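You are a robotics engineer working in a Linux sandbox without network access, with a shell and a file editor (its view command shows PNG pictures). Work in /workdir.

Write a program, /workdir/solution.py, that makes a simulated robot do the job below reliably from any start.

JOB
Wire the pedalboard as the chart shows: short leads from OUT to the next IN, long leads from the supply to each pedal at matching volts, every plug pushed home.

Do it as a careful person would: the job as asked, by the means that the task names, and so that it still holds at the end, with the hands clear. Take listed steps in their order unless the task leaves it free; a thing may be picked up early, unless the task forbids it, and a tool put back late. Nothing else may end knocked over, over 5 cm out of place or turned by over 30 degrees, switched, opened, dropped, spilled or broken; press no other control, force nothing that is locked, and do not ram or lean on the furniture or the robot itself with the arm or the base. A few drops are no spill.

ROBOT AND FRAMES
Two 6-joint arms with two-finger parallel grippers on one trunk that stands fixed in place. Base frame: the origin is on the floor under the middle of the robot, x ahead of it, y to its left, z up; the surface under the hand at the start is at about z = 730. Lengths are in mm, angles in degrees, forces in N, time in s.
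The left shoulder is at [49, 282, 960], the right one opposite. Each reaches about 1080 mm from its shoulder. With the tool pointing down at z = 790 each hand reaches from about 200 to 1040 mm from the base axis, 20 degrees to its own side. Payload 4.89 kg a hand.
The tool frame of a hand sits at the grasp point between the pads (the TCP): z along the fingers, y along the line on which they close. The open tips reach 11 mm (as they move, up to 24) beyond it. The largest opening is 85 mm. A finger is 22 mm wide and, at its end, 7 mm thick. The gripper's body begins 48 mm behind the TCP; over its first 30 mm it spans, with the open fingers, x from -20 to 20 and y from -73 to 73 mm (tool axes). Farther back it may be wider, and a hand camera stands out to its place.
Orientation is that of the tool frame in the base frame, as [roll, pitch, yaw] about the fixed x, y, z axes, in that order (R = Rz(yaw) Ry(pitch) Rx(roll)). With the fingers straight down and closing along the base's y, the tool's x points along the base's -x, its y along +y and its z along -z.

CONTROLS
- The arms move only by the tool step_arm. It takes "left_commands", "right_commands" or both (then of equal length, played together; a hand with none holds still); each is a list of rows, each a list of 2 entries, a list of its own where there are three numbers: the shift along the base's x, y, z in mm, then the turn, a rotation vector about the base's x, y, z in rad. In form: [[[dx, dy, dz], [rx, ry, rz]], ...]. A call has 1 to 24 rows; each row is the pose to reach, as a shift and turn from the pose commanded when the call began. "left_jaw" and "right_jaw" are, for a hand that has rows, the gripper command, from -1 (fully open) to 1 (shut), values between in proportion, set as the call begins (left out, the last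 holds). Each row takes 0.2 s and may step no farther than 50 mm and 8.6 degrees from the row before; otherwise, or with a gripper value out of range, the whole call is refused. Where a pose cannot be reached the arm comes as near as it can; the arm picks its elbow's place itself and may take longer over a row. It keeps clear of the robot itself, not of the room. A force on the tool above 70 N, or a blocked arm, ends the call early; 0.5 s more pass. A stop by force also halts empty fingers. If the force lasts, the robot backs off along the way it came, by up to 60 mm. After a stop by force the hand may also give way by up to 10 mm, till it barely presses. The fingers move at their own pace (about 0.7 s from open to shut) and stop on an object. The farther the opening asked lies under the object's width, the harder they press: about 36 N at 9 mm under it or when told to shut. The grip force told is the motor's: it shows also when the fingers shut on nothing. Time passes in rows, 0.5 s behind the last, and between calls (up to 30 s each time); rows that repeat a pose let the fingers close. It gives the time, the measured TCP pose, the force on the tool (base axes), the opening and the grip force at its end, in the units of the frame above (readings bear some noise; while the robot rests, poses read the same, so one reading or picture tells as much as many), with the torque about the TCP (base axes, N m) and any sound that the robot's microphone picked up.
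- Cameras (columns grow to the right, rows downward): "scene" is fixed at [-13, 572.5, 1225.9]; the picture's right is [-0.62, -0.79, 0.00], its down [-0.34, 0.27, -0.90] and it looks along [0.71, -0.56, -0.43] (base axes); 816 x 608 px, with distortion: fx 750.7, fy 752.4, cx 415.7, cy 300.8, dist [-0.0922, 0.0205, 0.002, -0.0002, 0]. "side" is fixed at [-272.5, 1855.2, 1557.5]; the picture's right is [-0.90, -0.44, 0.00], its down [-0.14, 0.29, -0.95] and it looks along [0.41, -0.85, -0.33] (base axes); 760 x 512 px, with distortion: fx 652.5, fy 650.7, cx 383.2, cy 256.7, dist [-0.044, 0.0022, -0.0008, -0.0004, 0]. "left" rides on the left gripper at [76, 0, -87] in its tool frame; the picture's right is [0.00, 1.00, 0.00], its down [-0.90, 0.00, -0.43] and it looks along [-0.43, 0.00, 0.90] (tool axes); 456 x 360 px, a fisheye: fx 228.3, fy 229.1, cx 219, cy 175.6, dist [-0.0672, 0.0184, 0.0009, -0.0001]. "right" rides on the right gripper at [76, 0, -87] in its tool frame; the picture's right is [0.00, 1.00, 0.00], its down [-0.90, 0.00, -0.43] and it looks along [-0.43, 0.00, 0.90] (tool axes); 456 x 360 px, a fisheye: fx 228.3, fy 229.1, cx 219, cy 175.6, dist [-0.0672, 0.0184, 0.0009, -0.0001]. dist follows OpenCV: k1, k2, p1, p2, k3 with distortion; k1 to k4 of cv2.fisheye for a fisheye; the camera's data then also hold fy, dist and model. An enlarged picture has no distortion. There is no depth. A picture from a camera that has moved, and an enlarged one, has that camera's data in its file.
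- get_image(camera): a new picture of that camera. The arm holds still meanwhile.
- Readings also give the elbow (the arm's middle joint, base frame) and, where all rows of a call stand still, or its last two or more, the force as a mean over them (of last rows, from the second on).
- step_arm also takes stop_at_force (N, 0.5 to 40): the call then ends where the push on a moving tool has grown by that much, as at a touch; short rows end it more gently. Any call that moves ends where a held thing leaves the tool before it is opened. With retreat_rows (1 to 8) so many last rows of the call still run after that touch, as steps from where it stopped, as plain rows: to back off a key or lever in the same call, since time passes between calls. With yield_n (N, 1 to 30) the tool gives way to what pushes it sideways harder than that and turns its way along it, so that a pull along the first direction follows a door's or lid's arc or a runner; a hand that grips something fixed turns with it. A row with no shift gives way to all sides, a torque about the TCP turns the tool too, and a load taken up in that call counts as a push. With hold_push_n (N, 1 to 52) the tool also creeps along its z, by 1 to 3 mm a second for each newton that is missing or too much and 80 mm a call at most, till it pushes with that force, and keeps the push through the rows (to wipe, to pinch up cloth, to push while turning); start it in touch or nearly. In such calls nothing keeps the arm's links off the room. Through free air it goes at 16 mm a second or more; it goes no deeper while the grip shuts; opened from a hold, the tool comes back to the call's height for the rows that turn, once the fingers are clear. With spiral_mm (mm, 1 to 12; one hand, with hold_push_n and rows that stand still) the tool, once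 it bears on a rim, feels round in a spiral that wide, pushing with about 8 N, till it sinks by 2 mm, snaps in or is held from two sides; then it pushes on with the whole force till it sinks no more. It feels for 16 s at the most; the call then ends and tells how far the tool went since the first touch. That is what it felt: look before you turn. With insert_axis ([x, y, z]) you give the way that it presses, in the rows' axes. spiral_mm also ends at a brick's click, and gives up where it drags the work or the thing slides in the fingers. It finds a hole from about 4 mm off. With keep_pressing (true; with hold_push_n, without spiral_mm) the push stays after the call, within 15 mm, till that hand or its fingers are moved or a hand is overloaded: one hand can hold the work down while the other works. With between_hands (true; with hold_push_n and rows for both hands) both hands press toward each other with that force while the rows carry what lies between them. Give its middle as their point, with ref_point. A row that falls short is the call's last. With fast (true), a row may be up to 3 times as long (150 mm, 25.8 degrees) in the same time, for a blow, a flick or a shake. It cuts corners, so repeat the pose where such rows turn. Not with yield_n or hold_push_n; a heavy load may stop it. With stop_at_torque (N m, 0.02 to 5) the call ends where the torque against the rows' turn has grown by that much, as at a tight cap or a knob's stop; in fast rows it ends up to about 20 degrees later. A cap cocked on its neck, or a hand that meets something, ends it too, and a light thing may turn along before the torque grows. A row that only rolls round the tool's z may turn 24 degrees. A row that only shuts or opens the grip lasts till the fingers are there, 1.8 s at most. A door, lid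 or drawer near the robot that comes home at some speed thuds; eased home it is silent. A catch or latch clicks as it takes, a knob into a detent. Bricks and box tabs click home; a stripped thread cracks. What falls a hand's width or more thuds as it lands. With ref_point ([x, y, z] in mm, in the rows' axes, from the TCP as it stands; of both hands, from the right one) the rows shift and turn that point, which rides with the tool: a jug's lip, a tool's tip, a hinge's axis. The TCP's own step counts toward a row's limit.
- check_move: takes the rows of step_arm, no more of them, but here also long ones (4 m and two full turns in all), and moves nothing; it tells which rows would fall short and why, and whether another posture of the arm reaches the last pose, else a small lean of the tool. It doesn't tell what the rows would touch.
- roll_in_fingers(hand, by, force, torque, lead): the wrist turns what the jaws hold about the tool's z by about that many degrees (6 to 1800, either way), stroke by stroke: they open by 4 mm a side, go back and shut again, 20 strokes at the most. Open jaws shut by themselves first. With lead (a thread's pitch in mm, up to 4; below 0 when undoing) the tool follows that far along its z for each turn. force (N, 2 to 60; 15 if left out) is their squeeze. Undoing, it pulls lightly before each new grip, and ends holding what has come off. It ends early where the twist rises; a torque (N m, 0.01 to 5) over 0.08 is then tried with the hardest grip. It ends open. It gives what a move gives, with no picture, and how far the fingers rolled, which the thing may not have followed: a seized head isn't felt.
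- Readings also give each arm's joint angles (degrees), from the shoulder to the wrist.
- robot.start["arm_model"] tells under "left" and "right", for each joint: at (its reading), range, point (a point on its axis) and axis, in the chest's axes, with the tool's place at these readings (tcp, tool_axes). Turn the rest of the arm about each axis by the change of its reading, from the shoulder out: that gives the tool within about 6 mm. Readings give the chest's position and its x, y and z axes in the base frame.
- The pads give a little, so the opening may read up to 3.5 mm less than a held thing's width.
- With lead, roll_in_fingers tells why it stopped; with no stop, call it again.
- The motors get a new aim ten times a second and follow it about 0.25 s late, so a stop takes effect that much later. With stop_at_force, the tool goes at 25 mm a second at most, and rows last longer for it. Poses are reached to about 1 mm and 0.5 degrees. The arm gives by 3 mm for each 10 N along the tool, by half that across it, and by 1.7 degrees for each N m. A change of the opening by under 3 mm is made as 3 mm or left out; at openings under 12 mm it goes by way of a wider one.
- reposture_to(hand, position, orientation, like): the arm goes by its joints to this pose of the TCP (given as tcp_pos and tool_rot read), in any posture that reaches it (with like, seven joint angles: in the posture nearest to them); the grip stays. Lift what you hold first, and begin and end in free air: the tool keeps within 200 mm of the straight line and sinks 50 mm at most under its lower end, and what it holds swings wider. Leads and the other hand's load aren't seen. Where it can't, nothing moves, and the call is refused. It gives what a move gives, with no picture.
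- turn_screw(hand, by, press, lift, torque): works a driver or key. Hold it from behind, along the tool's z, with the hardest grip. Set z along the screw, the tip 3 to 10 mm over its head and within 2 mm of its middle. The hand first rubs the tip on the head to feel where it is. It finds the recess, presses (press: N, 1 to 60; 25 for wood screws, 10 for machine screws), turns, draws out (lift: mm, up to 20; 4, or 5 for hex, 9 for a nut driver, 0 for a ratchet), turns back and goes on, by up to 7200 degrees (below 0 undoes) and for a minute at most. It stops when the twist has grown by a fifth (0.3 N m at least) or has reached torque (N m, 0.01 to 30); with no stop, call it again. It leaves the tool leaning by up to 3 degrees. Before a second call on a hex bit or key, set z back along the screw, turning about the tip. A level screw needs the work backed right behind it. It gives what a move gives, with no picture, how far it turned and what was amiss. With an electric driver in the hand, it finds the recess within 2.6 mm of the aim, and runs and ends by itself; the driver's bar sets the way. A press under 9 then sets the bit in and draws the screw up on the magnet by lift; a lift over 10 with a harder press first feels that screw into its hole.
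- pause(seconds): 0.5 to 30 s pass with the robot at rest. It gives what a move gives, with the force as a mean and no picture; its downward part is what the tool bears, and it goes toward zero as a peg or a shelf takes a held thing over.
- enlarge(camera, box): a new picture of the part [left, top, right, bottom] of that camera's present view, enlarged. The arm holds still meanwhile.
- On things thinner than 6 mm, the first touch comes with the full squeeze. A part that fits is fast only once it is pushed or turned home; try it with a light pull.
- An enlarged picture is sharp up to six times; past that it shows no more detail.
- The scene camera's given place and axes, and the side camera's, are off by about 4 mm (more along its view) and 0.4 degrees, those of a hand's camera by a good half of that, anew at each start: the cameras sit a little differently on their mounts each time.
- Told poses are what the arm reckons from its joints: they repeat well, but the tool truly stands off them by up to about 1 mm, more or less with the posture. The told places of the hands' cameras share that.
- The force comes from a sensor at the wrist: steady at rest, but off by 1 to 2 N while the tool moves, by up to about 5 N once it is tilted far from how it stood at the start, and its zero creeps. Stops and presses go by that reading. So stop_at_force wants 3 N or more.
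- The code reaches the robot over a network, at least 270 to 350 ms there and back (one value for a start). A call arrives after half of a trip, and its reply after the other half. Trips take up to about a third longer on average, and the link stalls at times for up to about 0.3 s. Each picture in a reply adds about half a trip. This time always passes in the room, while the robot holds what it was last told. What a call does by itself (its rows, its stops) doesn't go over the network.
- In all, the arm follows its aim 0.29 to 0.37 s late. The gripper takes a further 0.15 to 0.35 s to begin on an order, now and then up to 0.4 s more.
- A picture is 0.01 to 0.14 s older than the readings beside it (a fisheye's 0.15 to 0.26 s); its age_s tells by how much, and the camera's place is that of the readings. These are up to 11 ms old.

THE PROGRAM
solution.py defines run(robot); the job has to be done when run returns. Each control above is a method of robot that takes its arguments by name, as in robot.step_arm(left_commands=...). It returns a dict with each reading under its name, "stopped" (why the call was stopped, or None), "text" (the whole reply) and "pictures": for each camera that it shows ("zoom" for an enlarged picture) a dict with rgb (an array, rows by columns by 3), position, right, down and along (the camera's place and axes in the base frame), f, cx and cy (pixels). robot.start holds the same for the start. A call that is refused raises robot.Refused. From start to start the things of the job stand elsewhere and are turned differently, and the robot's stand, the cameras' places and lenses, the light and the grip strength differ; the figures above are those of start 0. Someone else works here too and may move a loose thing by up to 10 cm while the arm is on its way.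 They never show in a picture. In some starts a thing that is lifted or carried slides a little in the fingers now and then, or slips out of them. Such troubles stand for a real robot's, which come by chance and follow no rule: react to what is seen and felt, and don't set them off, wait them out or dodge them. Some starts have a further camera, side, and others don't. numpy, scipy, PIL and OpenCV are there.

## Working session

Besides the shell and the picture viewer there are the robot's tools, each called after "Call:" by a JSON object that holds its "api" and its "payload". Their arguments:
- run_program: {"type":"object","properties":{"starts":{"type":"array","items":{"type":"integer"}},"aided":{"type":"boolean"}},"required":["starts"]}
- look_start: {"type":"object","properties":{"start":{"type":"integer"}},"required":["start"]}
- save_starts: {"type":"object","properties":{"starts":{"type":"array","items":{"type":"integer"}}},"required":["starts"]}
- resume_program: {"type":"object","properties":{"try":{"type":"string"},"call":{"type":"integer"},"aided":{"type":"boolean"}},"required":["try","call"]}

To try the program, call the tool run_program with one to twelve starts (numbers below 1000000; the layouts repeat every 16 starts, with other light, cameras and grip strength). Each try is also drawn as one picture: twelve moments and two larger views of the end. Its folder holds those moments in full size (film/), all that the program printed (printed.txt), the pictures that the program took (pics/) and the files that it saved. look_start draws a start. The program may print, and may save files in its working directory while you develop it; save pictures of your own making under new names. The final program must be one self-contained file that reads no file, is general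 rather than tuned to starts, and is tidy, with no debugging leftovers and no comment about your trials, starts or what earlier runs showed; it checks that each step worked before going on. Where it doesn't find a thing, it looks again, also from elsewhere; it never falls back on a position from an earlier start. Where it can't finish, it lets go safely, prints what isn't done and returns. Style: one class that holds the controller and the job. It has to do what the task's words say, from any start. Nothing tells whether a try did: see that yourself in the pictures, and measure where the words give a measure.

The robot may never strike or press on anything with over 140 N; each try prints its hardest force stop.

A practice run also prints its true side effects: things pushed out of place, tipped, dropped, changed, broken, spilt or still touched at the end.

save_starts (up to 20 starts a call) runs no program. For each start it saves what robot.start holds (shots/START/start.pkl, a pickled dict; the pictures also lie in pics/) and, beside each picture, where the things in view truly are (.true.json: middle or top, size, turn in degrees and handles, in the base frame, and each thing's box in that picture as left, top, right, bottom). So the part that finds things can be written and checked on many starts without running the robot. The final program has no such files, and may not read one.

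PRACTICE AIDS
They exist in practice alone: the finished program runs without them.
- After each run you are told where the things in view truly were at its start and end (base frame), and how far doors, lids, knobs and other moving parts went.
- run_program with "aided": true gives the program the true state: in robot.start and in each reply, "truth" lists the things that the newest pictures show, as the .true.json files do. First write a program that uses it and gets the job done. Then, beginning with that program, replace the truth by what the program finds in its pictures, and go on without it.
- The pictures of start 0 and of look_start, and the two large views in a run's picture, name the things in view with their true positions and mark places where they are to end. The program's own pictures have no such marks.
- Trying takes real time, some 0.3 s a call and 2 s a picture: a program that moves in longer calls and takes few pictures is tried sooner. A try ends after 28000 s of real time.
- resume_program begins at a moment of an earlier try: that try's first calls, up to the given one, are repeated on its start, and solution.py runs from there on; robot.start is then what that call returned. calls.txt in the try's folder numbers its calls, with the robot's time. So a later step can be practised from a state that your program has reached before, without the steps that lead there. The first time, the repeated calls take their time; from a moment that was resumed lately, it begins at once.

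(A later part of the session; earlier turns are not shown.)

View /workdir/v/scene0.png

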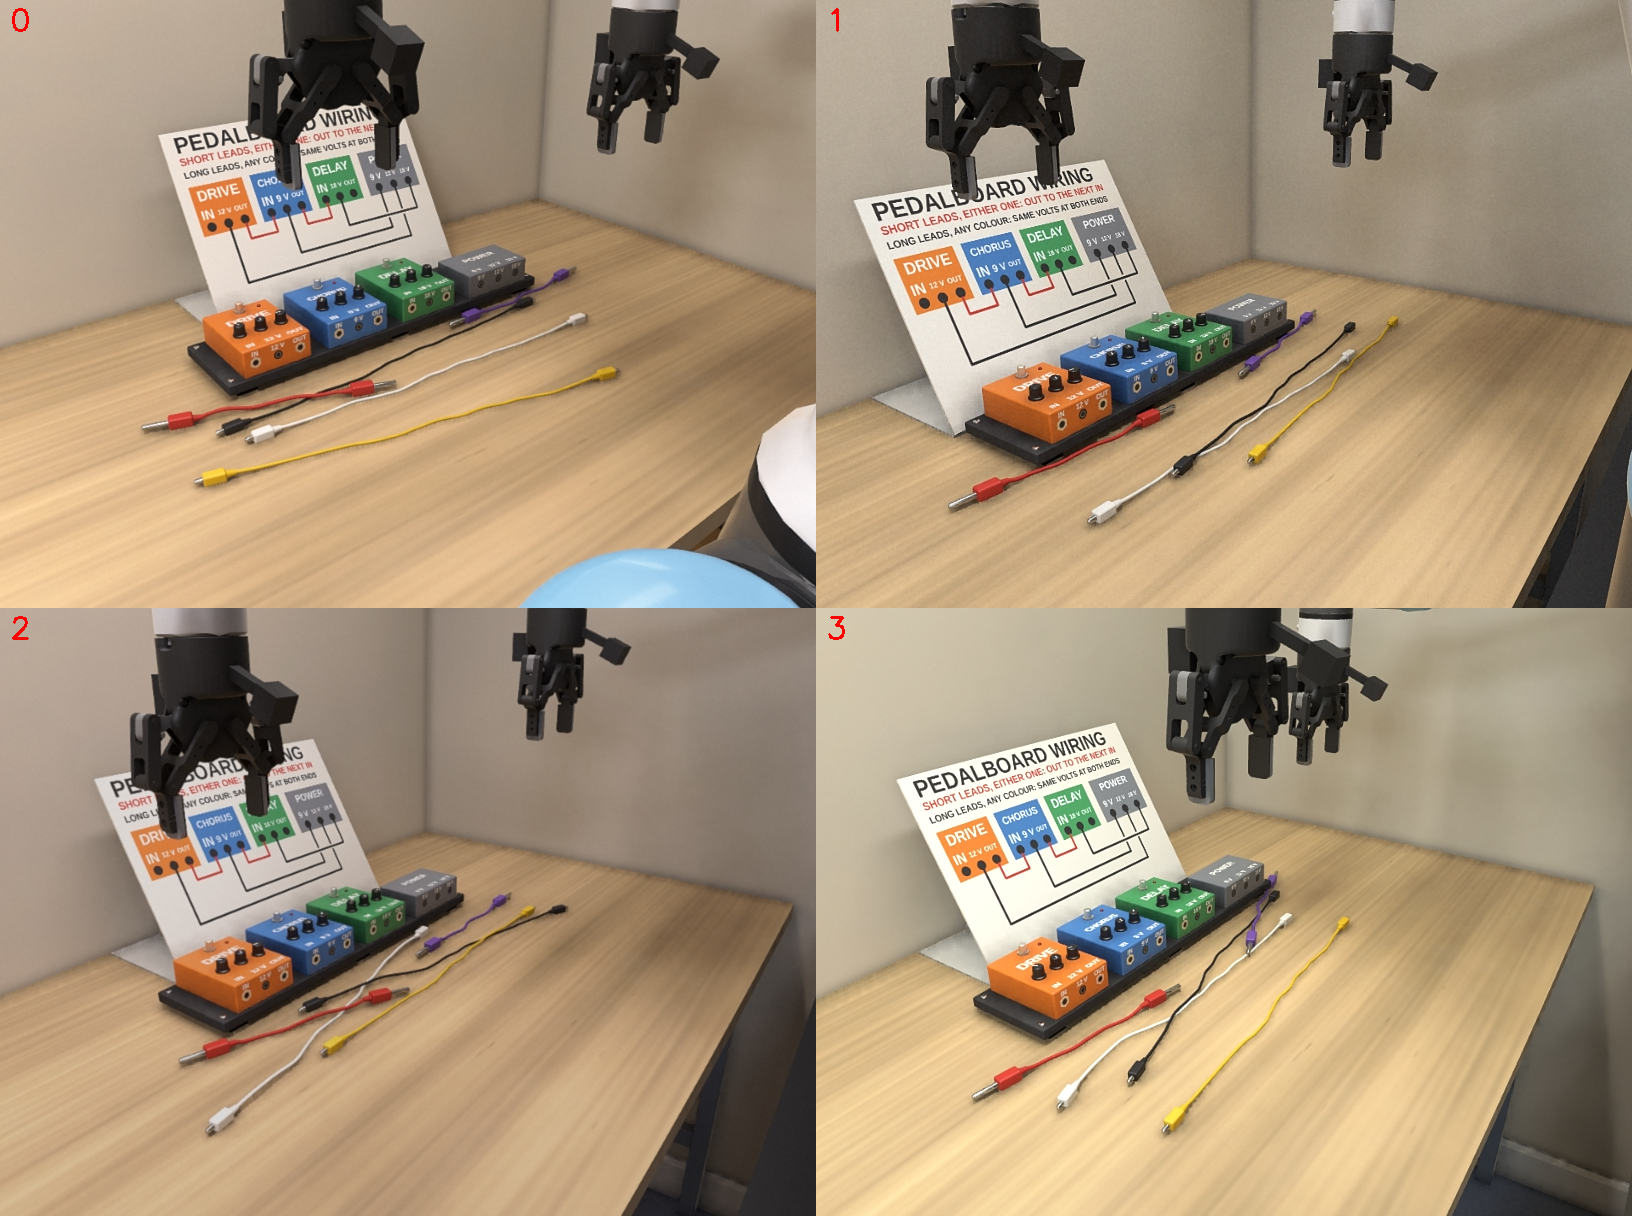

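View /workdir/v/scene1.png

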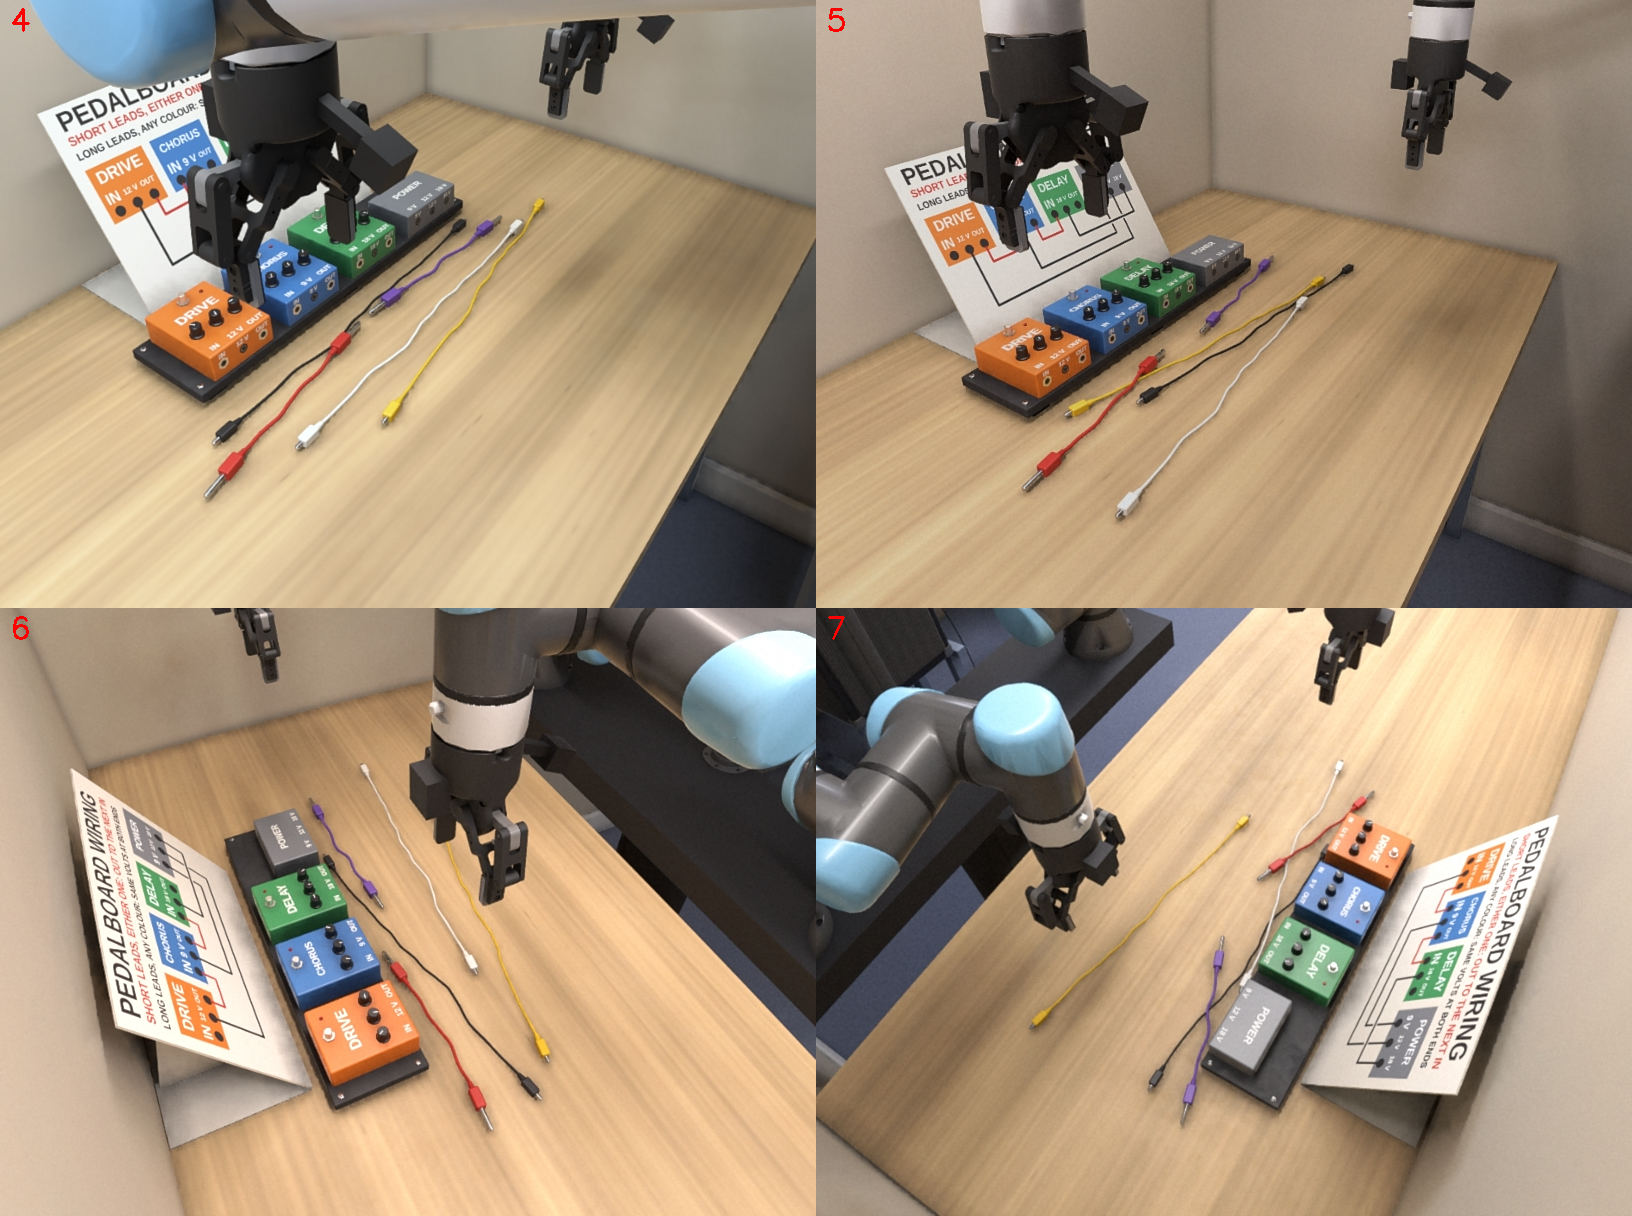

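View /workdir/v/scene2.png

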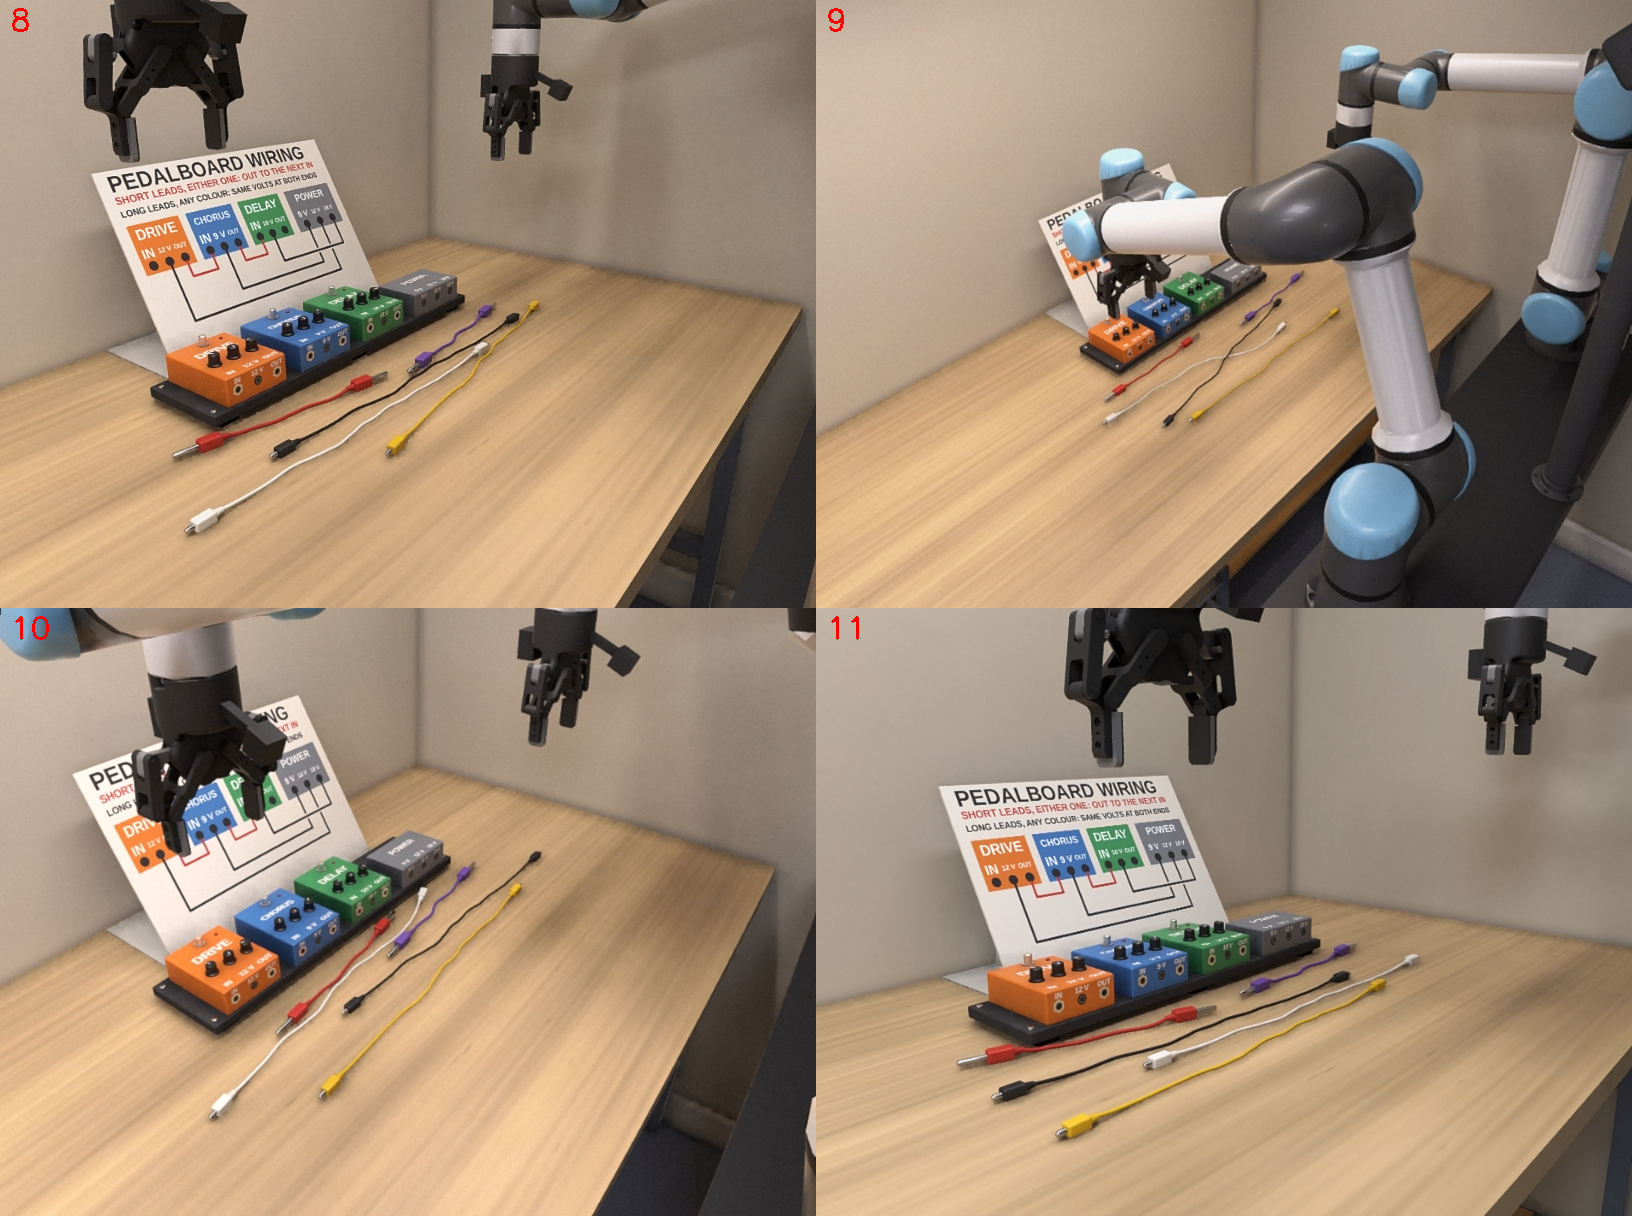

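View /workdir/v/scene3.png

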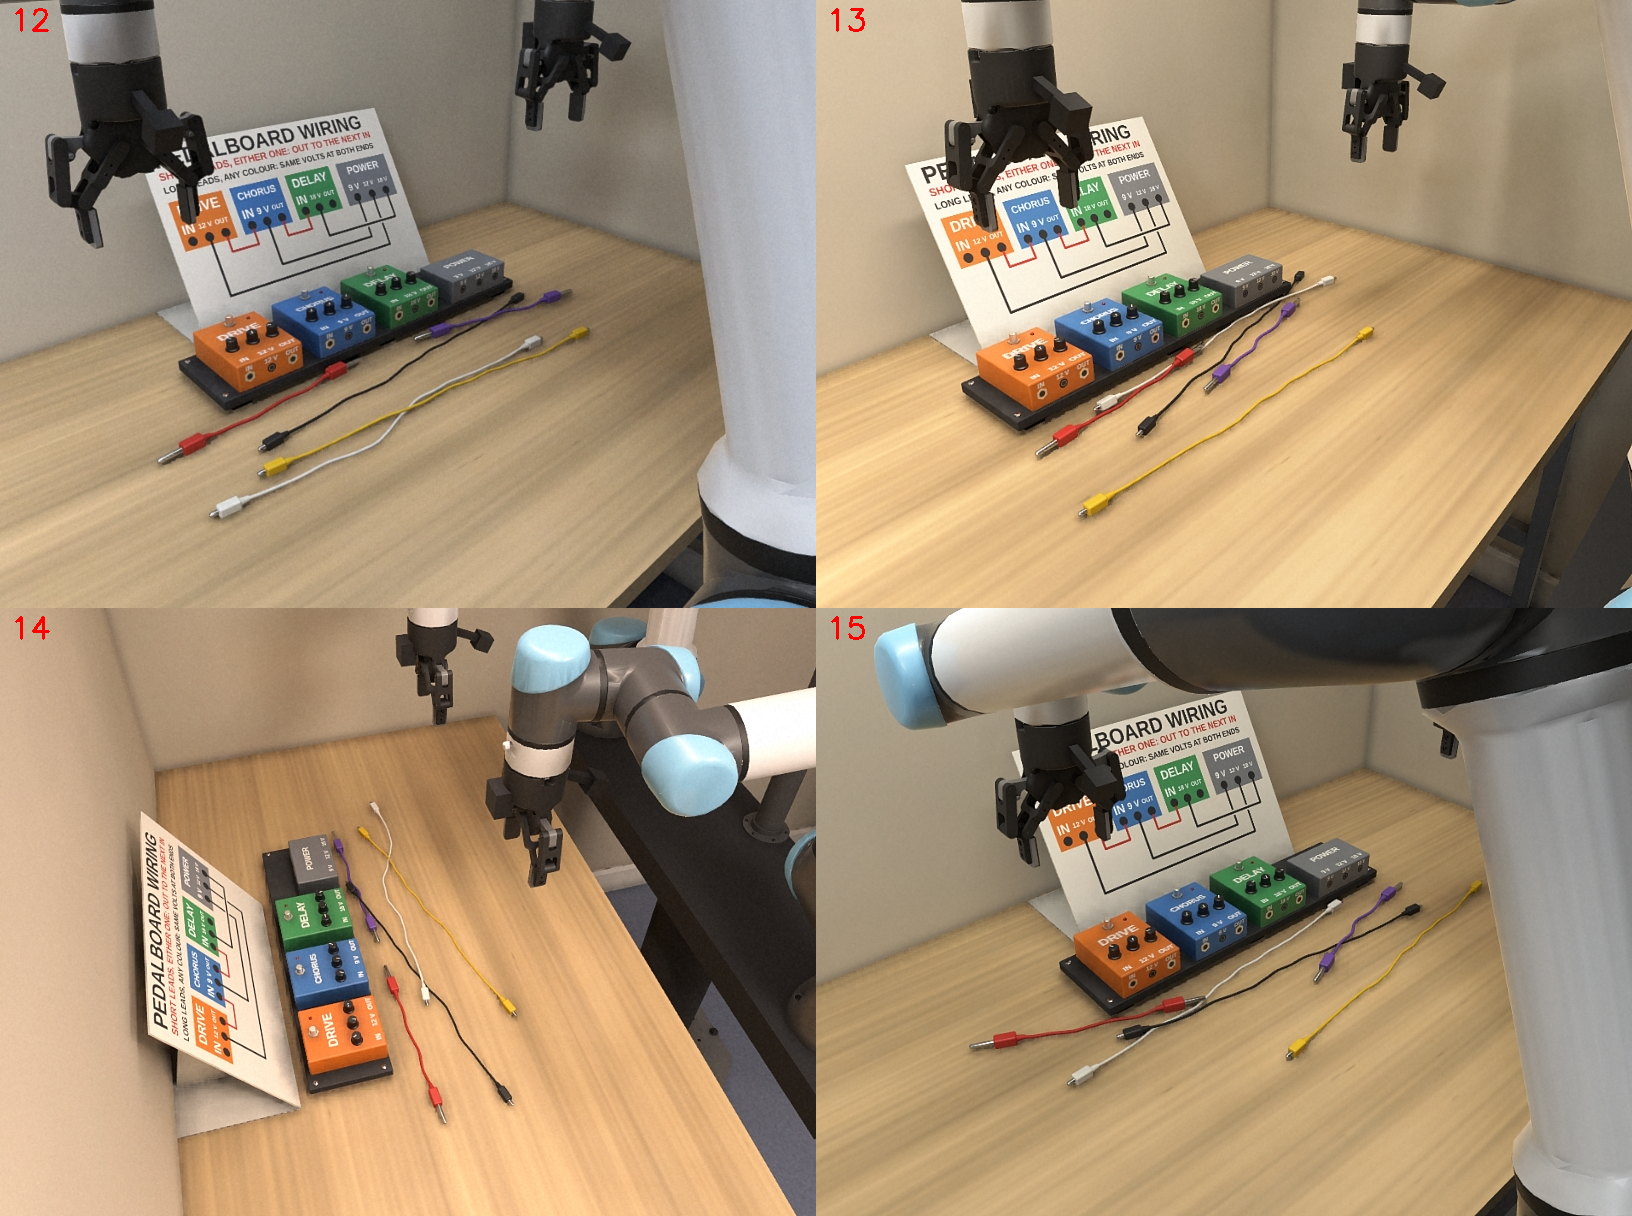

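```bash
cd /workdir && python3 -c "
import json,glob,pickle
for i in range(16):
    d={}
    for f in glob.glob(f'shots/{i}/pics/*.true.json'):
        for t in json.load(open(f))['things']:
            d[(t['name'],tuple(t['centre']))]=t
    s=pickle.load(open(f'shots/{i}/start.pkl','rb'))
    print(i, s['left_tool_rot'], s['right_tool_rot'])
    print('   ','; '.join(f\"{k[0].split()[0]} {k[1][0]:.0f},{k[1][1]:.0f},{k[1][2]:.0f} y{t.get('yaw'):.0f} t{t.get('tilt')}\" for k,t in sorted(d.items()) if 'plug' in k[0]))
    print('   ',set(k[0] for k in d if 'plug' not in k[0] and 'lead' not in k[0]))
"
python3 -c "
import pickle, cv2
import numpy as np
ims=[]
for i in [0,1,2,3,6,7]:
    s=pickle.load(open(f'/workdir/shots/{i}/start.pkl','rb'))
    ims+= [s['pictures'][c]['rgb'][:,:,::-1] for c in ('left','right')]
cv2.imwrite('/workdir/v/hands.png',np.vstack([np.hstack(ims[k*4:k*4+4]) for k in range(3)]))
"
```

```text
0 [-180.0, 0.0, -180.0] [180.0, -0.1, 180.0]
    black 666,305,736 y-85 t90; black 689,-186,736 y-78 t90; purple 705,-81,737 y99 t90; purple 725,-316,737 y104 t90; red 638,135,737 y-20 t90; red 716,358,737 y162 t90; white 603,-206,736 y78 t90; white 633,285,736 y85 t90; yellow 479,-117,736 y94 t90; yellow 596,360,736 y76 t90
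    set()
1 [180.0, 0.0, 180.0] [180.0, 0.0, -180.0]
    black 551,187,736 y97 t89; black 606,-301,736 y86 t90; purple 645,-75,737 y105 t90; purple 686,-307,737 y106 t90; red 653,117,737 y88 t90; red 680,351,737 y89 t90; white 552,-193,736 y86 t90; white 557,299,736 y31 t90; yellow 501,120,736 y99 t90; yellow 560,-367,736 y109 t90
    {'wiring chart'}
2 [-180.0, 0.0, -180.0] [180.0, 0.0, -180.0]
    black 576,-306,736 y17 t90; black 689,169,736 y80 t89; purple 667,-55,737 y97 t90; purple 675,-291,737 y98 t90; red 629,95,737 y67 t87; red 710,317,737 y59 t90; white 606,385,736 y99 t90; white 708,-95,736 y109 t90; yellow 606,223,736 y-84 t90; yellow 614,-268,736 y94 t90
    set()
3 [180.0, 0.0, -179.9] [-180.0, 0.0, 180.0]
    black 649,162,736 y105 t90; black 753,-318,736 y-75 t90; purple 700,-158,737 y115 t89; purple 789,-376,737 y-77 t90; red 720,29,737 y85 t90; red 758,262,737 y86 t90; white 684,234,736 y70 t90; white 694,-253,736 y86 t90; yellow 569,199,736 y94 t90; yellow 613,-290,736 y113 t90
    {'wiring chart'}
4 [-180.0, 0.1, -179.9] [180.0, 0.0, -179.9]
    black 722,293,736 y90 t90; black 750,-198,736 y78 t90; purple 713,-223,737 y94 t90; purple 723,13,737 y93 t90; red 680,334,737 y107 t90; red 718,101,737 y103 t90; white 646,244,736 y90 t90; white 679,-246,736 y88 t90; yellow 597,163,736 y99 t90; yellow 682,-321,736 y118 t90
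    set()
5 [-180.0, 0.0, 180.0] [179.9, 0.0, 180.0]
    black 671,-327,736 y-81 t90; black 731,160,736 y-59 t90; purple 770,-35,737 y104 t90; purple 806,-269,737 y105 t90; red 741,333,737 y22 t90; red 775,100,738 y179 t88; white 630,319,736 y97 t90; white 682,-169,736 y93 t90; yellow 694,-253,736 y-112 t90; yellow 788,230,736 y-99 t90
    set()
6 [180.0, 0.0, -180.0] [180.0, 0.0, -180.0]
    black 569,358,736 y93 t90; black 654,-126,736 y86 t90; purple 616,-28,737 y101 t90; purple 627,-263,737 y100 t90; red 637,353,737 y97 t90; red 645,117,737 y103 t90; white 503,-332,736 y80 t90; white 543,158,736 y82 t90; yellow 442,-165,736 y98 t90; yellow 525,319,736 y80 t90
    {'wiring chart'}
7 [-180.0, 0.0, -180.0] [180.0, 0.0, -180.0]
    black 675,-288,736 y89 t90; black 715,200,736 y78 t90; purple 654,-71,737 y111 t88; purple 733,-293,737 y124 t90; red 650,116,737 y70 t88; red 726,340,737 y67 t90; white 651,394,736 y74 t90; white 713,-91,736 y103 t90; yellow 470,-303,736 y98 t90; yellow 554,181,736 y79 t90
    {'wiring chart'}
8 [-180.0, 0.0, -180.0] [-180.0, 0.0, 180.0]
    black 624,-229,736 y82 t90; black 628,262,736 y88 t90; purple 641,-4,737 y103 t90; purple 675,-237,737 y105 t90; red 663,83,737 y84 t90; red 706,315,737 y85 t90; white 596,396,736 y89 t90; white 600,-96,736 y83 t90; yellow 536,184,736 y101 t90; yellow 623,-300,736 y116 t90
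    set()
9 [-180.0, 0.0, -180.0] [-179.9, 0.0, 179.9]
    black 591,264,736 y134 t90; black 682,-218,736 y93 t90; purple 695,-115,737 y100 t90; purple 716,-350,737 y102 t90; red 735,274,737 y97 t90; red 740,38,737 y96 t90; white 612,-142,736 y53 t90; white 683,334,736 y94 t90; yellow 551,-273,736 y107 t90; yellow 558,218,736 y89 t90
    set()
10 [180.0, 0.0, 180.0] [180.0, 0.0, 180.0]
    black 616,-354,736 y83 t90; black 625,137,736 y86 t90; purple 655,-2,737 y103 t90; purple 687,-236,737 y104 t90; red 670,201,737 y102 t90; red 704,-32,737 y102 t90; white 636,349,736 y101 t90; white 706,-134,736 y87 t90; yellow 558,256,736 y93 t90; yellow 590,-235,736 y112 t90
    {'wiring chart'}
11 [-180.0, -0.1, -180.0] [180.0, 0.0, 180.0]
    black 667,-139,736 y81 t90; black 697,352,736 y83 t90; purple 724,-27,737 y99 t90; purple 741,-263,737 y100 t90; red 719,96,737 y79 t90; red 782,324,737 y80 t90; white 635,-278,736 y83 t90; white 650,213,736 y85 t90; yellow 602,352,736 y90 t90; yellow 611,-140,736 y109 t90
    set()
12 [180.0, 0.0, -180.0] [180.0, 0.0, 180.0]
    black 636,268,736 y67 t90; black 694,-220,736 y-174 t90; purple 657,-274,737 y81 t90; purple 699,-42,737 y80 t88; red 691,351,737 y100 t90; red 711,116,737 y99 t90; white 574,359,736 y91 t90; white 586,-127,736 y82 t90; yellow 557,-199,736 y115 t90; yellow 596,290,736 y-2 t90
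    {'wiring chart'}
13 [180.0, 0.0, -180.0] [-180.0, 0.0, -180.0]
    black 622,173,736 y104 t90; black 749,-301,736 y104 t90; purple 631,40,737 y108 t90; purple 684,-190,737 y110 t90; red 676,259,737 y173 t90; red 698,24,740 y-2 t92; white 693,174,738 y2 t90; white 701,-315,736 y128 t90; yellow 550,-193,736 y107 t90; yellow 561,298,736 y88 t90
    {'wiring chart'}
14 [-180.0, 0.0, -180.0] [180.0, 0.0, 180.0]
    black 571,357,736 y16 t90; black 701,-117,738 y-163 t90; purple 685,-12,737 y99 t90; purple 702,-247,737 y101 t90; red 671,345,737 y98 t90; red 683,109,737 y97 t90; white 607,-331,736 y63 t90; white 635,152,736 y84 t89; yellow 512,211,736 y-12 t90; yellow 646,-261,736 y116 t90
    set()
15 [180.0, 0.0, 180.0] [180.0, 0.0, -180.0]
    black 574,-212,736 y-87 t90; black 632,275,736 y74 t90; purple 565,-2,737 y111 t87; purple 629,-228,737 y103 t90; red 635,196,737 y73 t90; red 726,414,737 y73 t90; white 610,362,736 y97 t90; white 661,-127,736 y90 t90; yellow 478,138,736 y97 t90; yellow 548,-348,736 y116 t90
    {'wiring chart'}
```

View /workdir/v/hands.png

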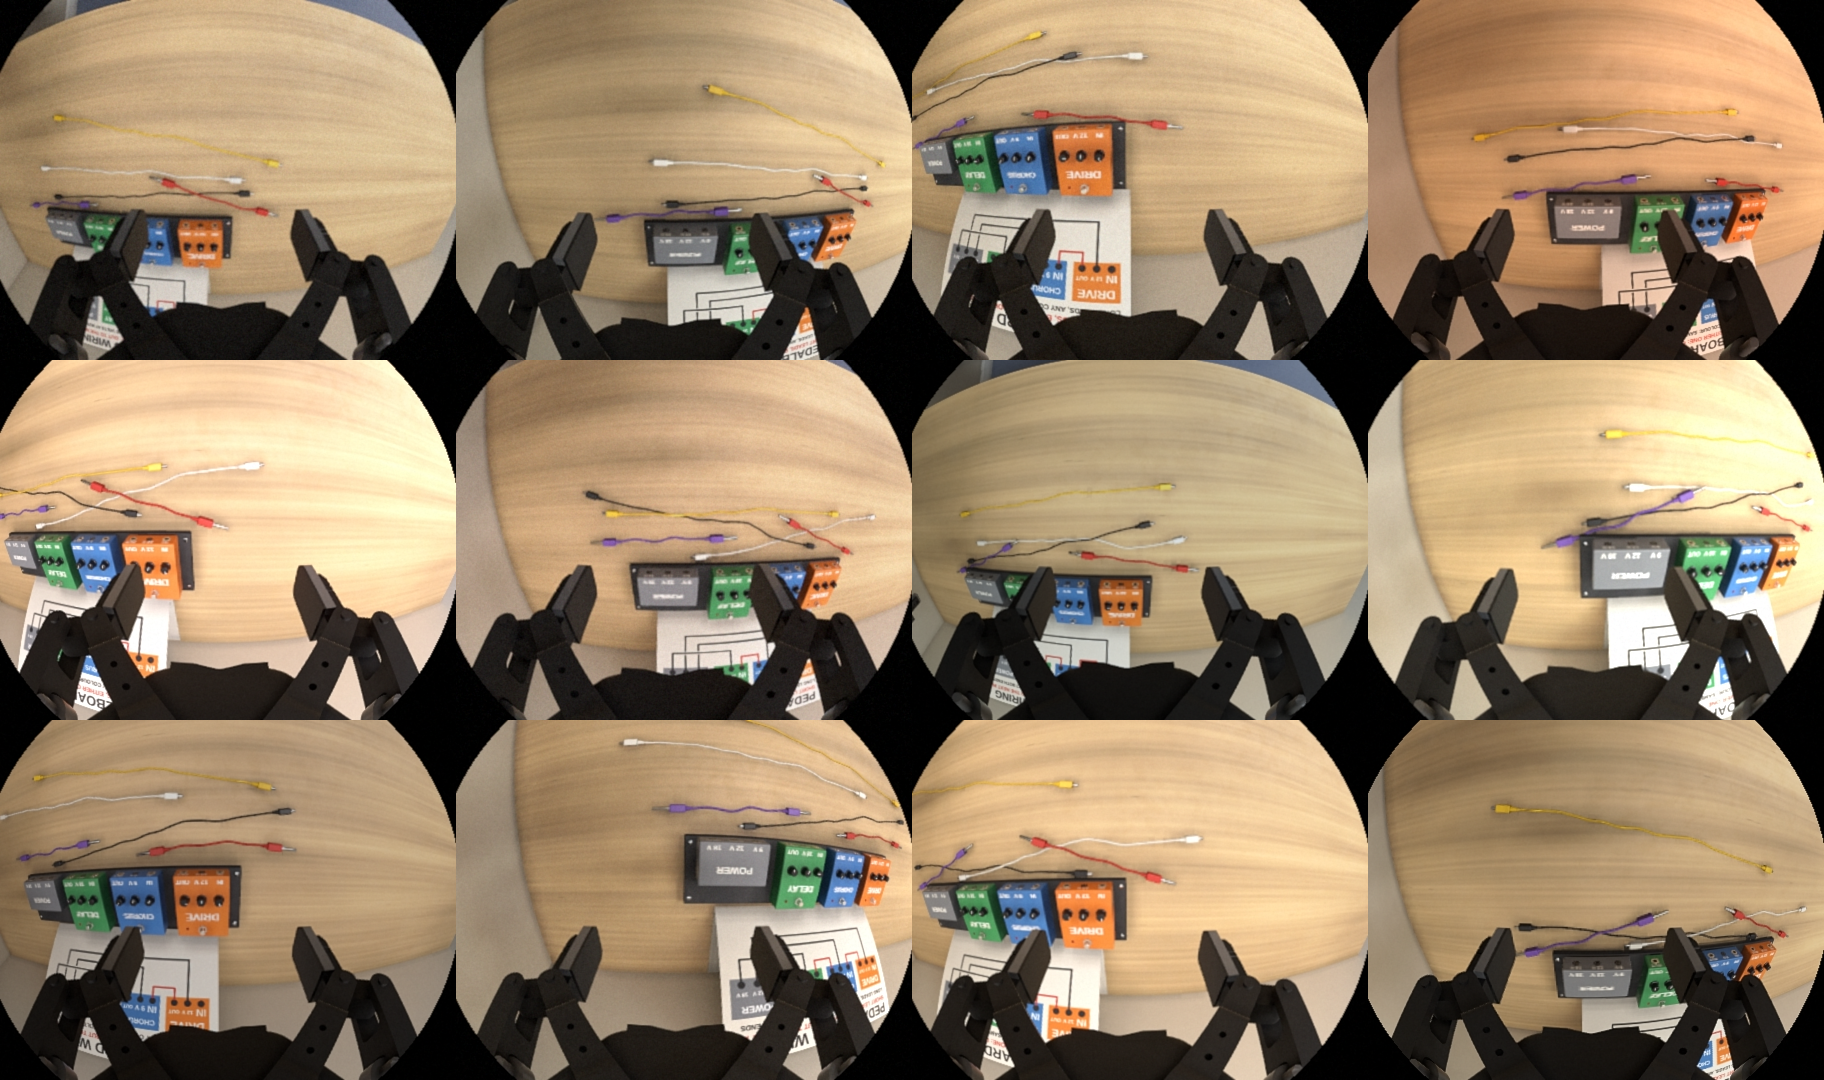

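```bash
cd /workdir && python3 -c "
import json,glob
for i in (1,3,6,7,10,12,13,15):
  for f in glob.glob(f'shots/{i}/pics/*.true.json'):
    for t in json.load(open(f))['things']:
        if t['name']=='wiring chart': print(i,t)
"
cat > solution.py <<'EOF'
import numpy as np, pickle, time
from scipy.spatial.transform import Rotation as Rot

def R_of(rpy): return Rot.from_euler('xyz', rpy, degrees=True).as_matrix()
DOWN=np.diag([-1.,1,-1])
def Rz(a): return Rot.from_euler('z',a,degrees=True).as_matrix()
def Ry(a): return Rot.from_euler('y',a,degrees=True).as_matrix()

class C:
    def __init__(s, robot):
        s.r=robot; s.last=robot.start; s.n=0
        s.cmd={h:(np.array(robot.start[h+'_tcp_pos']),R_of(robot.start[h+'_tool_rot'])) for h in ('left','right')}
    def move(s,h,p,R,jaw=None,**kw):
        p0,R0=s.cmd[h]; p=np.array(p,float)
        rv=Rot.from_matrix(R@R0.T).as_rotvec()
        n=max(1,int(np.ceil(max(np.linalg.norm(p-p0)/40,np.degrees(np.linalg.norm(rv))/8))))
        rows=[[((p-p0)*(i+1)/n).tolist(),(rv*(i+1)/n).tolist()] for i in range(n)]
        a={h+'_commands':rows}
        if jaw is not None: a[h+'_jaw']=jaw
        t=time.time()
        s.last=s.r.step_arm(**a,**kw); s.cmd[h]=(p,R)
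        print('move',h,p,round(time.time()-t,2),s.last[h+'_tcp_pos'],s.last[h+'_tool_rot'],list(s.last['pictures']), s.last[h+'_finger_gap'])
    def pic(s,h,box=None):
        t=time.time()
        o=s.r.get_image(camera=h) if box is None else s.r.enlarge(camera=h,box=box)
        print('pic',round(time.time()-t,2),o.keys(),{k:{kk:(vv.shape if kk=='rgb' else vv) for kk,vv in v.items()} for k,v in o['pictures'].items()})
        pickle.dump(o,open(f'p{s.n}.pkl','wb')); s.n+=1
        return o
def run(robot):
    c=C(robot)
    print(robot.start.get('truth'))
    c.move('right',[450,-400,1000],DOWN)
    print(c.last['text'])
    c.move('left',[620,150,860],DOWN)
    o=c.pic('left'); print(o['text']); print(o.get('truth'))
    c.pic('left',[105,90,333,270])
    c.move('left',[680,150,820],Ry(-30)@DOWN)
    c.pic('left')
    o=c.pic('left',[105,90,333,270]); print(o['text'])
    c.pic('left',[162,130,276,220])
    c.move('left',[690,-100,820],Ry(-30)@DOWN,jaw=0.6)
    c.pic('left')
    c.pic('left',[105,90,333,270])
    c.move('left',[666,305,790],Rz(90)@DOWN,jaw=0.4)
    c.pic('left')
    c.pic('left',[105,120,333,300])
    c.move('left',[666,305,900],Rz(0)@DOWN,jaw=1)
    c.pic('left')
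    c.pic('scene',[180,260,400,420])
    c.pic('scene',[130,380,300,500])
EOF
```

```text
1 {'name': 'wiring chart', 'centre': [903.0, 81.0, 863.0], 'size': [420.0, 183.0, 265.0], 'yaw': -89.0, 'tilt': 0, 'foot_top_z': [730.0, 995.0], 'box': [171, -7, 454, 160]}
1 {'name': 'wiring chart', 'centre': [903.0, 81.0, 863.0], 'size': [420.0, 183.0, 265.0], 'yaw': -89.0, 'tilt': 0, 'foot_top_z': [730.0, 995.0], 'box': [37, 159, 357, 439]}
1 {'name': 'wiring chart', 'centre': [903.0, 81.0, 863.0], 'size': [420.0, 183.0, 265.0], 'yaw': -89.0, 'tilt': 0, 'foot_top_z': [730.0, 995.0], 'box': [228, 228, 395, 371]}
1 {'name': 'wiring chart', 'centre': [903.0, 81.0, 863.0], 'size': [420.0, 183.0, 265.0], 'yaw': -89.0, 'tilt': 0, 'foot_top_z': [730.0, 995.0], 'box': [9, 184, 219, 348]}
3 {'name': 'wiring chart', 'centre': [1001.0, -80.0, 863.0], 'size': [420.0, 183.0, 265.0], 'yaw': -90.0, 'tilt': 0, 'foot_top_z': [730.0, 995.0], 'box': [216, 157, 360, 300]}
3 {'name': 'wiring chart', 'centre': [1001.0, -80.0, 863.0], 'size': [420.0, 183.0, 265.0], 'yaw': -90.0, 'tilt': 0, 'foot_top_z': [730.0, 995.0], 'box': [79, 115, 371, 379]}
3 {'name': 'wiring chart', 'centre': [1001.0, -80.0, 863.0], 'size': [420.0, 183.0, 265.0], 'yaw': -90.0, 'tilt': 0, 'foot_top_z': [730.0, 995.0], 'box': [231, 217, 426, 382]}
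3 {'name': 'wiring chart', 'centre': [1001.0, -80.0, 863.0], 'size': [420.0, 183.0, 265.0], 'yaw': -90.0, 'tilt': 0, 'foot_top_z': [730.0, 995.0], 'box': [51, 240, 218, 362]}
6 {'name': 'wiring chart', 'centre': [906.0, 30.0, 863.0], 'size': [420.0, 183.0, 265.0], 'yaw': -90.0, 'tilt': 0, 'foot_top_z': [730.0, 995.0], 'box': [56, 91, 323, 325]}
6 {'name': 'wiring chart', 'centre': [906.0, 30.0, 863.0], 'size': [420.0, 183.0, 265.0], 'yaw': -90.0, 'tilt': 0, 'foot_top_z': [730.0, 995.0], 'box': [70, 157, 313, 544]}
6 {'name': 'wiring chart', 'centre': [906.0, 30.0, 863.0], 'size': [420.0, 183.0, 265.0], 'yaw': -90.0, 'tilt': 0, 'foot_top_z': [730.0, 995.0], 'box': [245, 182, 451, 348]}
6 {'name': 'wiring chart', 'centre': [906.0, 30.0, 863.0], 'size': [420.0, 183.0, 265.0], 'yaw': -90.0, 'tilt': 0, 'foot_top_z': [730.0, 995.0], 'box': [38, 201, 219, 354]}
7 {'name': 'wiring chart', 'centre': [951.0, 20.0, 863.0], 'size': [420.0, 183.0, 265.0], 'yaw': -90.0, 'tilt': 0, 'foot_top_z': [730.0, 995.0], 'box': [201, -4, 475, 183]}
7 {'name': 'wiring chart', 'centre': [951.0, 20.0, 863.0], 'size': [420.0, 183.0, 265.0], 'yaw': -90.0, 'tilt': 0, 'foot_top_z': [730.0, 995.0], 'box': [484, 204, 743, 542]}
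7 {'name': 'wiring chart', 'centre': [951.0, 20.0, 863.0], 'size': [420.0, 183.0, 265.0], 'yaw': -90.0, 'tilt': 0, 'foot_top_z': [730.0, 995.0], 'box': [214, 252, 401, 395]}
7 {'name': 'wiring chart', 'centre': [951.0, 20.0, 863.0], 'size': [420.0, 183.0, 265.0], 'yaw': -90.0, 'tilt': 0, 'foot_top_z': [730.0, 995.0], 'box': [7, 204, 201, 364]}
10 {'name': 'wiring chart', 'centre': [951.0, 20.0, 863.0], 'size': [420.0, 183.0, 265.0], 'yaw': -90.0, 'tilt': 0, 'foot_top_z': [730.0, 995.0], 'box': [201, 180, 344, 309]}
10 {'name': 'wiring chart', 'centre': [951.0, 20.0, 863.0], 'size': [420.0, 183.0, 265.0], 'yaw': -90.0, 'tilt': 0, 'foot_top_z': [730.0, 995.0], 'box': [71, 86, 370, 360]}
10 {'name': 'wiring chart', 'centre': [951.0, 20.0, 863.0], 'size': [420.0, 183.0, 265.0], 'yaw': -90.0, 'tilt': 0, 'foot_top_z': [730.0, 995.0], 'box': [214, 240, 390, 373]}
10 {'name': 'wiring chart', 'centre': [951.0, 20.0, 863.0], 'size': [420.0, 183.0, 265.0], 'yaw': -90.0, 'tilt': 0, 'foot_top_z': [730.0, 995.0], 'box': [6, 199, 209, 359]}
12 {'name': 'wiring chart', 'centre': [951.0, 20.0, 863.0], 'size': [420.0, 183.0, 265.0], 'yaw': -90.0, 'tilt': 0, 'foot_top_z': [730.0, 995.0], 'box': [252, 161, 404, 294]}
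12 {'name': 'wiring chart', 'centre': [951.0, 20.0, 863.0], 'size': [420.0, 183.0, 265.0], 'yaw': -90.0, 'tilt': 0, 'foot_top_z': [730.0, 995.0], 'box': [144, 108, 429, 345]}
12 {'name': 'wiring chart', 'centre': [951.0, 20.0, 863.0], 'size': [420.0, 183.0, 265.0], 'yaw': -90.0, 'tilt': 0, 'foot_top_z': [730.0, 995.0], 'box': [222, 214, 399, 363]}
12 {'name': 'wiring chart', 'centre': [951.0, 20.0, 863.0], 'size': [420.0, 183.0, 265.0], 'yaw': -90.0, 'tilt': 0, 'foot_top_z': [730.0, 995.0], 'box': [-23, 196, 180, 368]}
13 {'name': 'wiring chart', 'centre': [951.0, 20.0, 863.0], 'size': [420.0, 183.0, 265.0], 'yaw': -90.0, 'tilt': 0, 'foot_top_z': [730.0, 995.0], 'box': [214, 183, 366, 311]}
13 {'name': 'wiring chart', 'centre': [951.0, 20.0, 863.0], 'size': [420.0, 183.0, 265.0], 'yaw': -90.0, 'tilt': 0, 'foot_top_z': [730.0, 995.0], 'box': [87, 116, 390, 369]}
13 {'name': 'wiring chart', 'centre': [951.0, 20.0, 863.0], 'size': [420.0, 183.0, 265.0], 'yaw': -90.0, 'tilt': 0, 'foot_top_z': [730.0, 995.0], 'box': [248, 217, 454, 387]}
13 {'name': 'wiring chart', 'centre': [951.0, 20.0, 863.0], 'size': [420.0, 183.0, 265.0], 'yaw': -90.0, 'tilt': 0, 'foot_top_z': [730.0, 995.0], 'box': [-5, 200, 212, 372]}
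15 {'name': 'wiring chart', 'centre': [901.0, 20.0, 863.0], 'size': [420.0, 183.0, 265.0], 'yaw': -90.0, 'tilt': 0, 'foot_top_z': [730.0, 995.0], 'box': [255, 185, 395, 308]}
15 {'name': 'wiring chart', 'centre': [901.0, 20.0, 863.0], 'size': [420.0, 183.0, 265.0], 'yaw': -90.0, 'tilt': 0, 'foot_top_z': [730.0, 995.0], 'box': [194, 83, 479, 335]}
15 {'name': 'wiring chart', 'centre': [901.0, 20.0, 863.0], 'size': [420.0, 183.0, 265.0], 'yaw': -90.0, 'tilt': 0, 'foot_top_z': [730.0, 995.0], 'box': [235, 224, 413, 375]}
15 {'name': 'wiring chart', 'centre': [901.0, 20.0, 863.0], 'size': [420.0, 183.0, 265.0], 'yaw': -90.0, 'tilt': 0, 'foot_top_z': [730.0, 995.0], 'box': [-26, 180, 199, 375]}
```

Call:
{"api": "run_program", "payload": {"starts": [0], "aided": true}}

```text
start 0: the program ran to its end; ended at 22 s after 18 calls; force stops 0; side effects: none; picture: runs/002_start0/film.png
truly, at the start (base frame, mm): red patch lead middle [682.0, 245.0, 736.0]; red patch plug middle [716.0, 358.0, 737.0], turned 162.0 degrees; red patch plug middle [638.0, 135.0, 737.0], turned -20.0 degrees; purple patch lead middle [713.0, -199.0, 733.0]; purple patch plug middle [705.0, -81.0, 737.0], turned 99.0 degrees; purple patch plug middle [725.0, -316.0, 737.0], turned 104.0 degrees; black power lead middle [677.0, 59.0, 732.0]; black power plug middle [666.0, 305.0, 736.0], turned -85.0 degrees; black power plug middle [689.0, -186.0, 736.0], turned -78.0 degrees; white power lead middle [618.0, 39.0, 732.0]; white power plug middle [633.0, 285.0, 736.0], turned 85.0 degrees; white power plug middle [603.0, -206.0, 736.0], turned 78.0 degrees; yellow power lead middle [537.0, 121.0, 732.0]; yellow power plug middle [596.0, 360.0, 736.0], turned 76.0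 degrees; yellow power plug middle [479.0, -117.0, 736.0], turned 94.0 degrees
truly, at the end (base frame, mm): red patch lead middle [682.0, 245.0, 736.0]; red patch plug middle [716.0, 358.0, 737.0], turned 162.0 degrees; red patch plug middle [638.0, 135.0, 737.0], turned -20.0 degrees; purple patch lead middle [713.0, -199.0, 733.0]; purple patch plug middle [705.0, -81.0, 737.0], turned 99.0 degrees; purple patch plug middle [725.0, -316.0, 737.0], turned 104.0 degrees; black power lead middle [677.0, 59.0, 732.0]; black power plug middle [666.0, 305.0, 736.0], turned -85.0 degrees; black power plug middle [689.0, -186.0, 736.0], turned -78.0 degrees; white power lead middle [618.0, 39.0, 732.0]; white power plug middle [633.0, 285.0, 736.0], turned 85.0 degrees; white power plug middle [603.0, -206.0, 736.0], turned 78.0 degrees; yellow power lead middle [537.0, 121.0, 732.0]; yellow power plug middle [596.0, 360.0, 736.0], turned 76.0 degrees; yellow power plug middle [479.0, -117.0, 736.0], turned 94.0 degrees; wiring chart middle [953.0, 14.0, 863.0], turned -89.0 degrees
stopped', 'text', '1.65 times; it has an f, cx and cy of its own', 'truth', 'pictures']) {'zoom': {'position': array([579.8, -98. , 857.3]), 'right': array([2.4e-03, 1.0e+00, 5.0e-04]), 'down': array([ 0.5628, -0.0018,  0.8266]), 'along': array([ 0.8266, -0.0017, -0.5628]), 'f': 377.4, 'cx': 227.8, 'cy': 217.7, 'age_s': 0.16, 'rgb': (456, 456, 3)}}
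move left [666. 305. 790.] 1.67 [666.3, 304.3, 790.6] [-179.9, 0.1, -90.0] [] 26.1
pic 0.75 dict_keys(['stopped', 'text', 'taken', 'truth', 'pictures']) {'left': {'position': array([664.4, 229. , 877.6]), 'right': array([-1.0e+00, -6.0e-04, -2.8e-03]), 'down': array([-0.0017,  0.9009,  0.4341]), 'along': array([ 0.0023,  0.4341, -0.9009]), 'f': 228.3, 'cx': 219.0, 'cy': 175.6, 'fy': 229.1, 'dist': array([-0.0672,  0.0184,  0.0009, -0.0001]), 'model': 'fisheye', 'age_s': 0.171, 'rgb': (360, 456, 3)}}
pic 0.64 dict_keys(['stopped', 'text', '1.54 times; it has an f, cx and cy of its own', 'truth', 'pictures']) {'zoom': {'position': array([664.4, 229. , 877.7]), 'right': array([-1.0e+00, -6.0e-04, -2.8e-03]), 'down': array([-0.0017,  0.9009,  0.434 ]), 'along': array([ 0.0023,  0.434 , -0.9009]), 'f': 352.4, 'cx': 227.8, 'cy': 152.9, 'age_s': 0.168, 'rgb': (456, 456, 3)}}
move left [666. 305. 900.] 1.4 [665.7, 304.5, 899.8] [-179.9, 0.2, 179.9] [] 0.0
pic 0.84 dict_keys(['stopped', 'text', 'taken', 'truth', 'pictures']) {'left': {'position': array([588.3, 305.1, 987. ]), 'right': array([-1.0e-04,  1.0e+00,  1.2e-03]), 'down': array([ 9.008e-01, -5.000e-04,  4.342e-01]), 'along': array([ 0.4342,  0.0011, -0.9008]), 'f': 228.3, 'cx': 219.0, 'cy': 175.6, 'fy': 229.1, 'dist': array([-0.0672,  0.0184,  0.0009, -0.0001]), 'model': 'fisheye', 'age_s': 0.165, 'rgb': (360, 456, 3)}}
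pic 0.79 dict_keys(['stopped', 'text', '3.67 times; it has an f, cx and cy of its own', 'truth', 'pictures']) {'zoom': {'position': array([ -13. ,  572.5, 1225.9]), 'right': array([-0.6194, -0.7851,  0.    ]), 'down': array([-0.336 ,  0.2651, -0.9038]), 'along': array([ 0.7095, -0.5598, -0.428 ]), 'f': 2752.5, 'cx': 873.3, 'cy': 158.4, 'age_s': 0.095, 'rgb': (606, 816, 3)}}
pic 0.88 dict_keys(['stopped', 'text', '4.66 times; it has an f, cx and cy of its own', 'truth', 'pictures']) {'zoom': {'position': array([ -13. ,  572.5, 1225.9]), 'right': array([-0.6194, -0.7851,  0.    ]), 'down': array([-0.336 ,  0.2651, -0.9038]), 'along': array([ 0.7095, -0.5598, -0.428 ]), 'f': 3500.8, 'cx': 1357.0, 'cy': -353.1, 'age_s': 0.079, 'rgb': (606, 816, 3)}}
```

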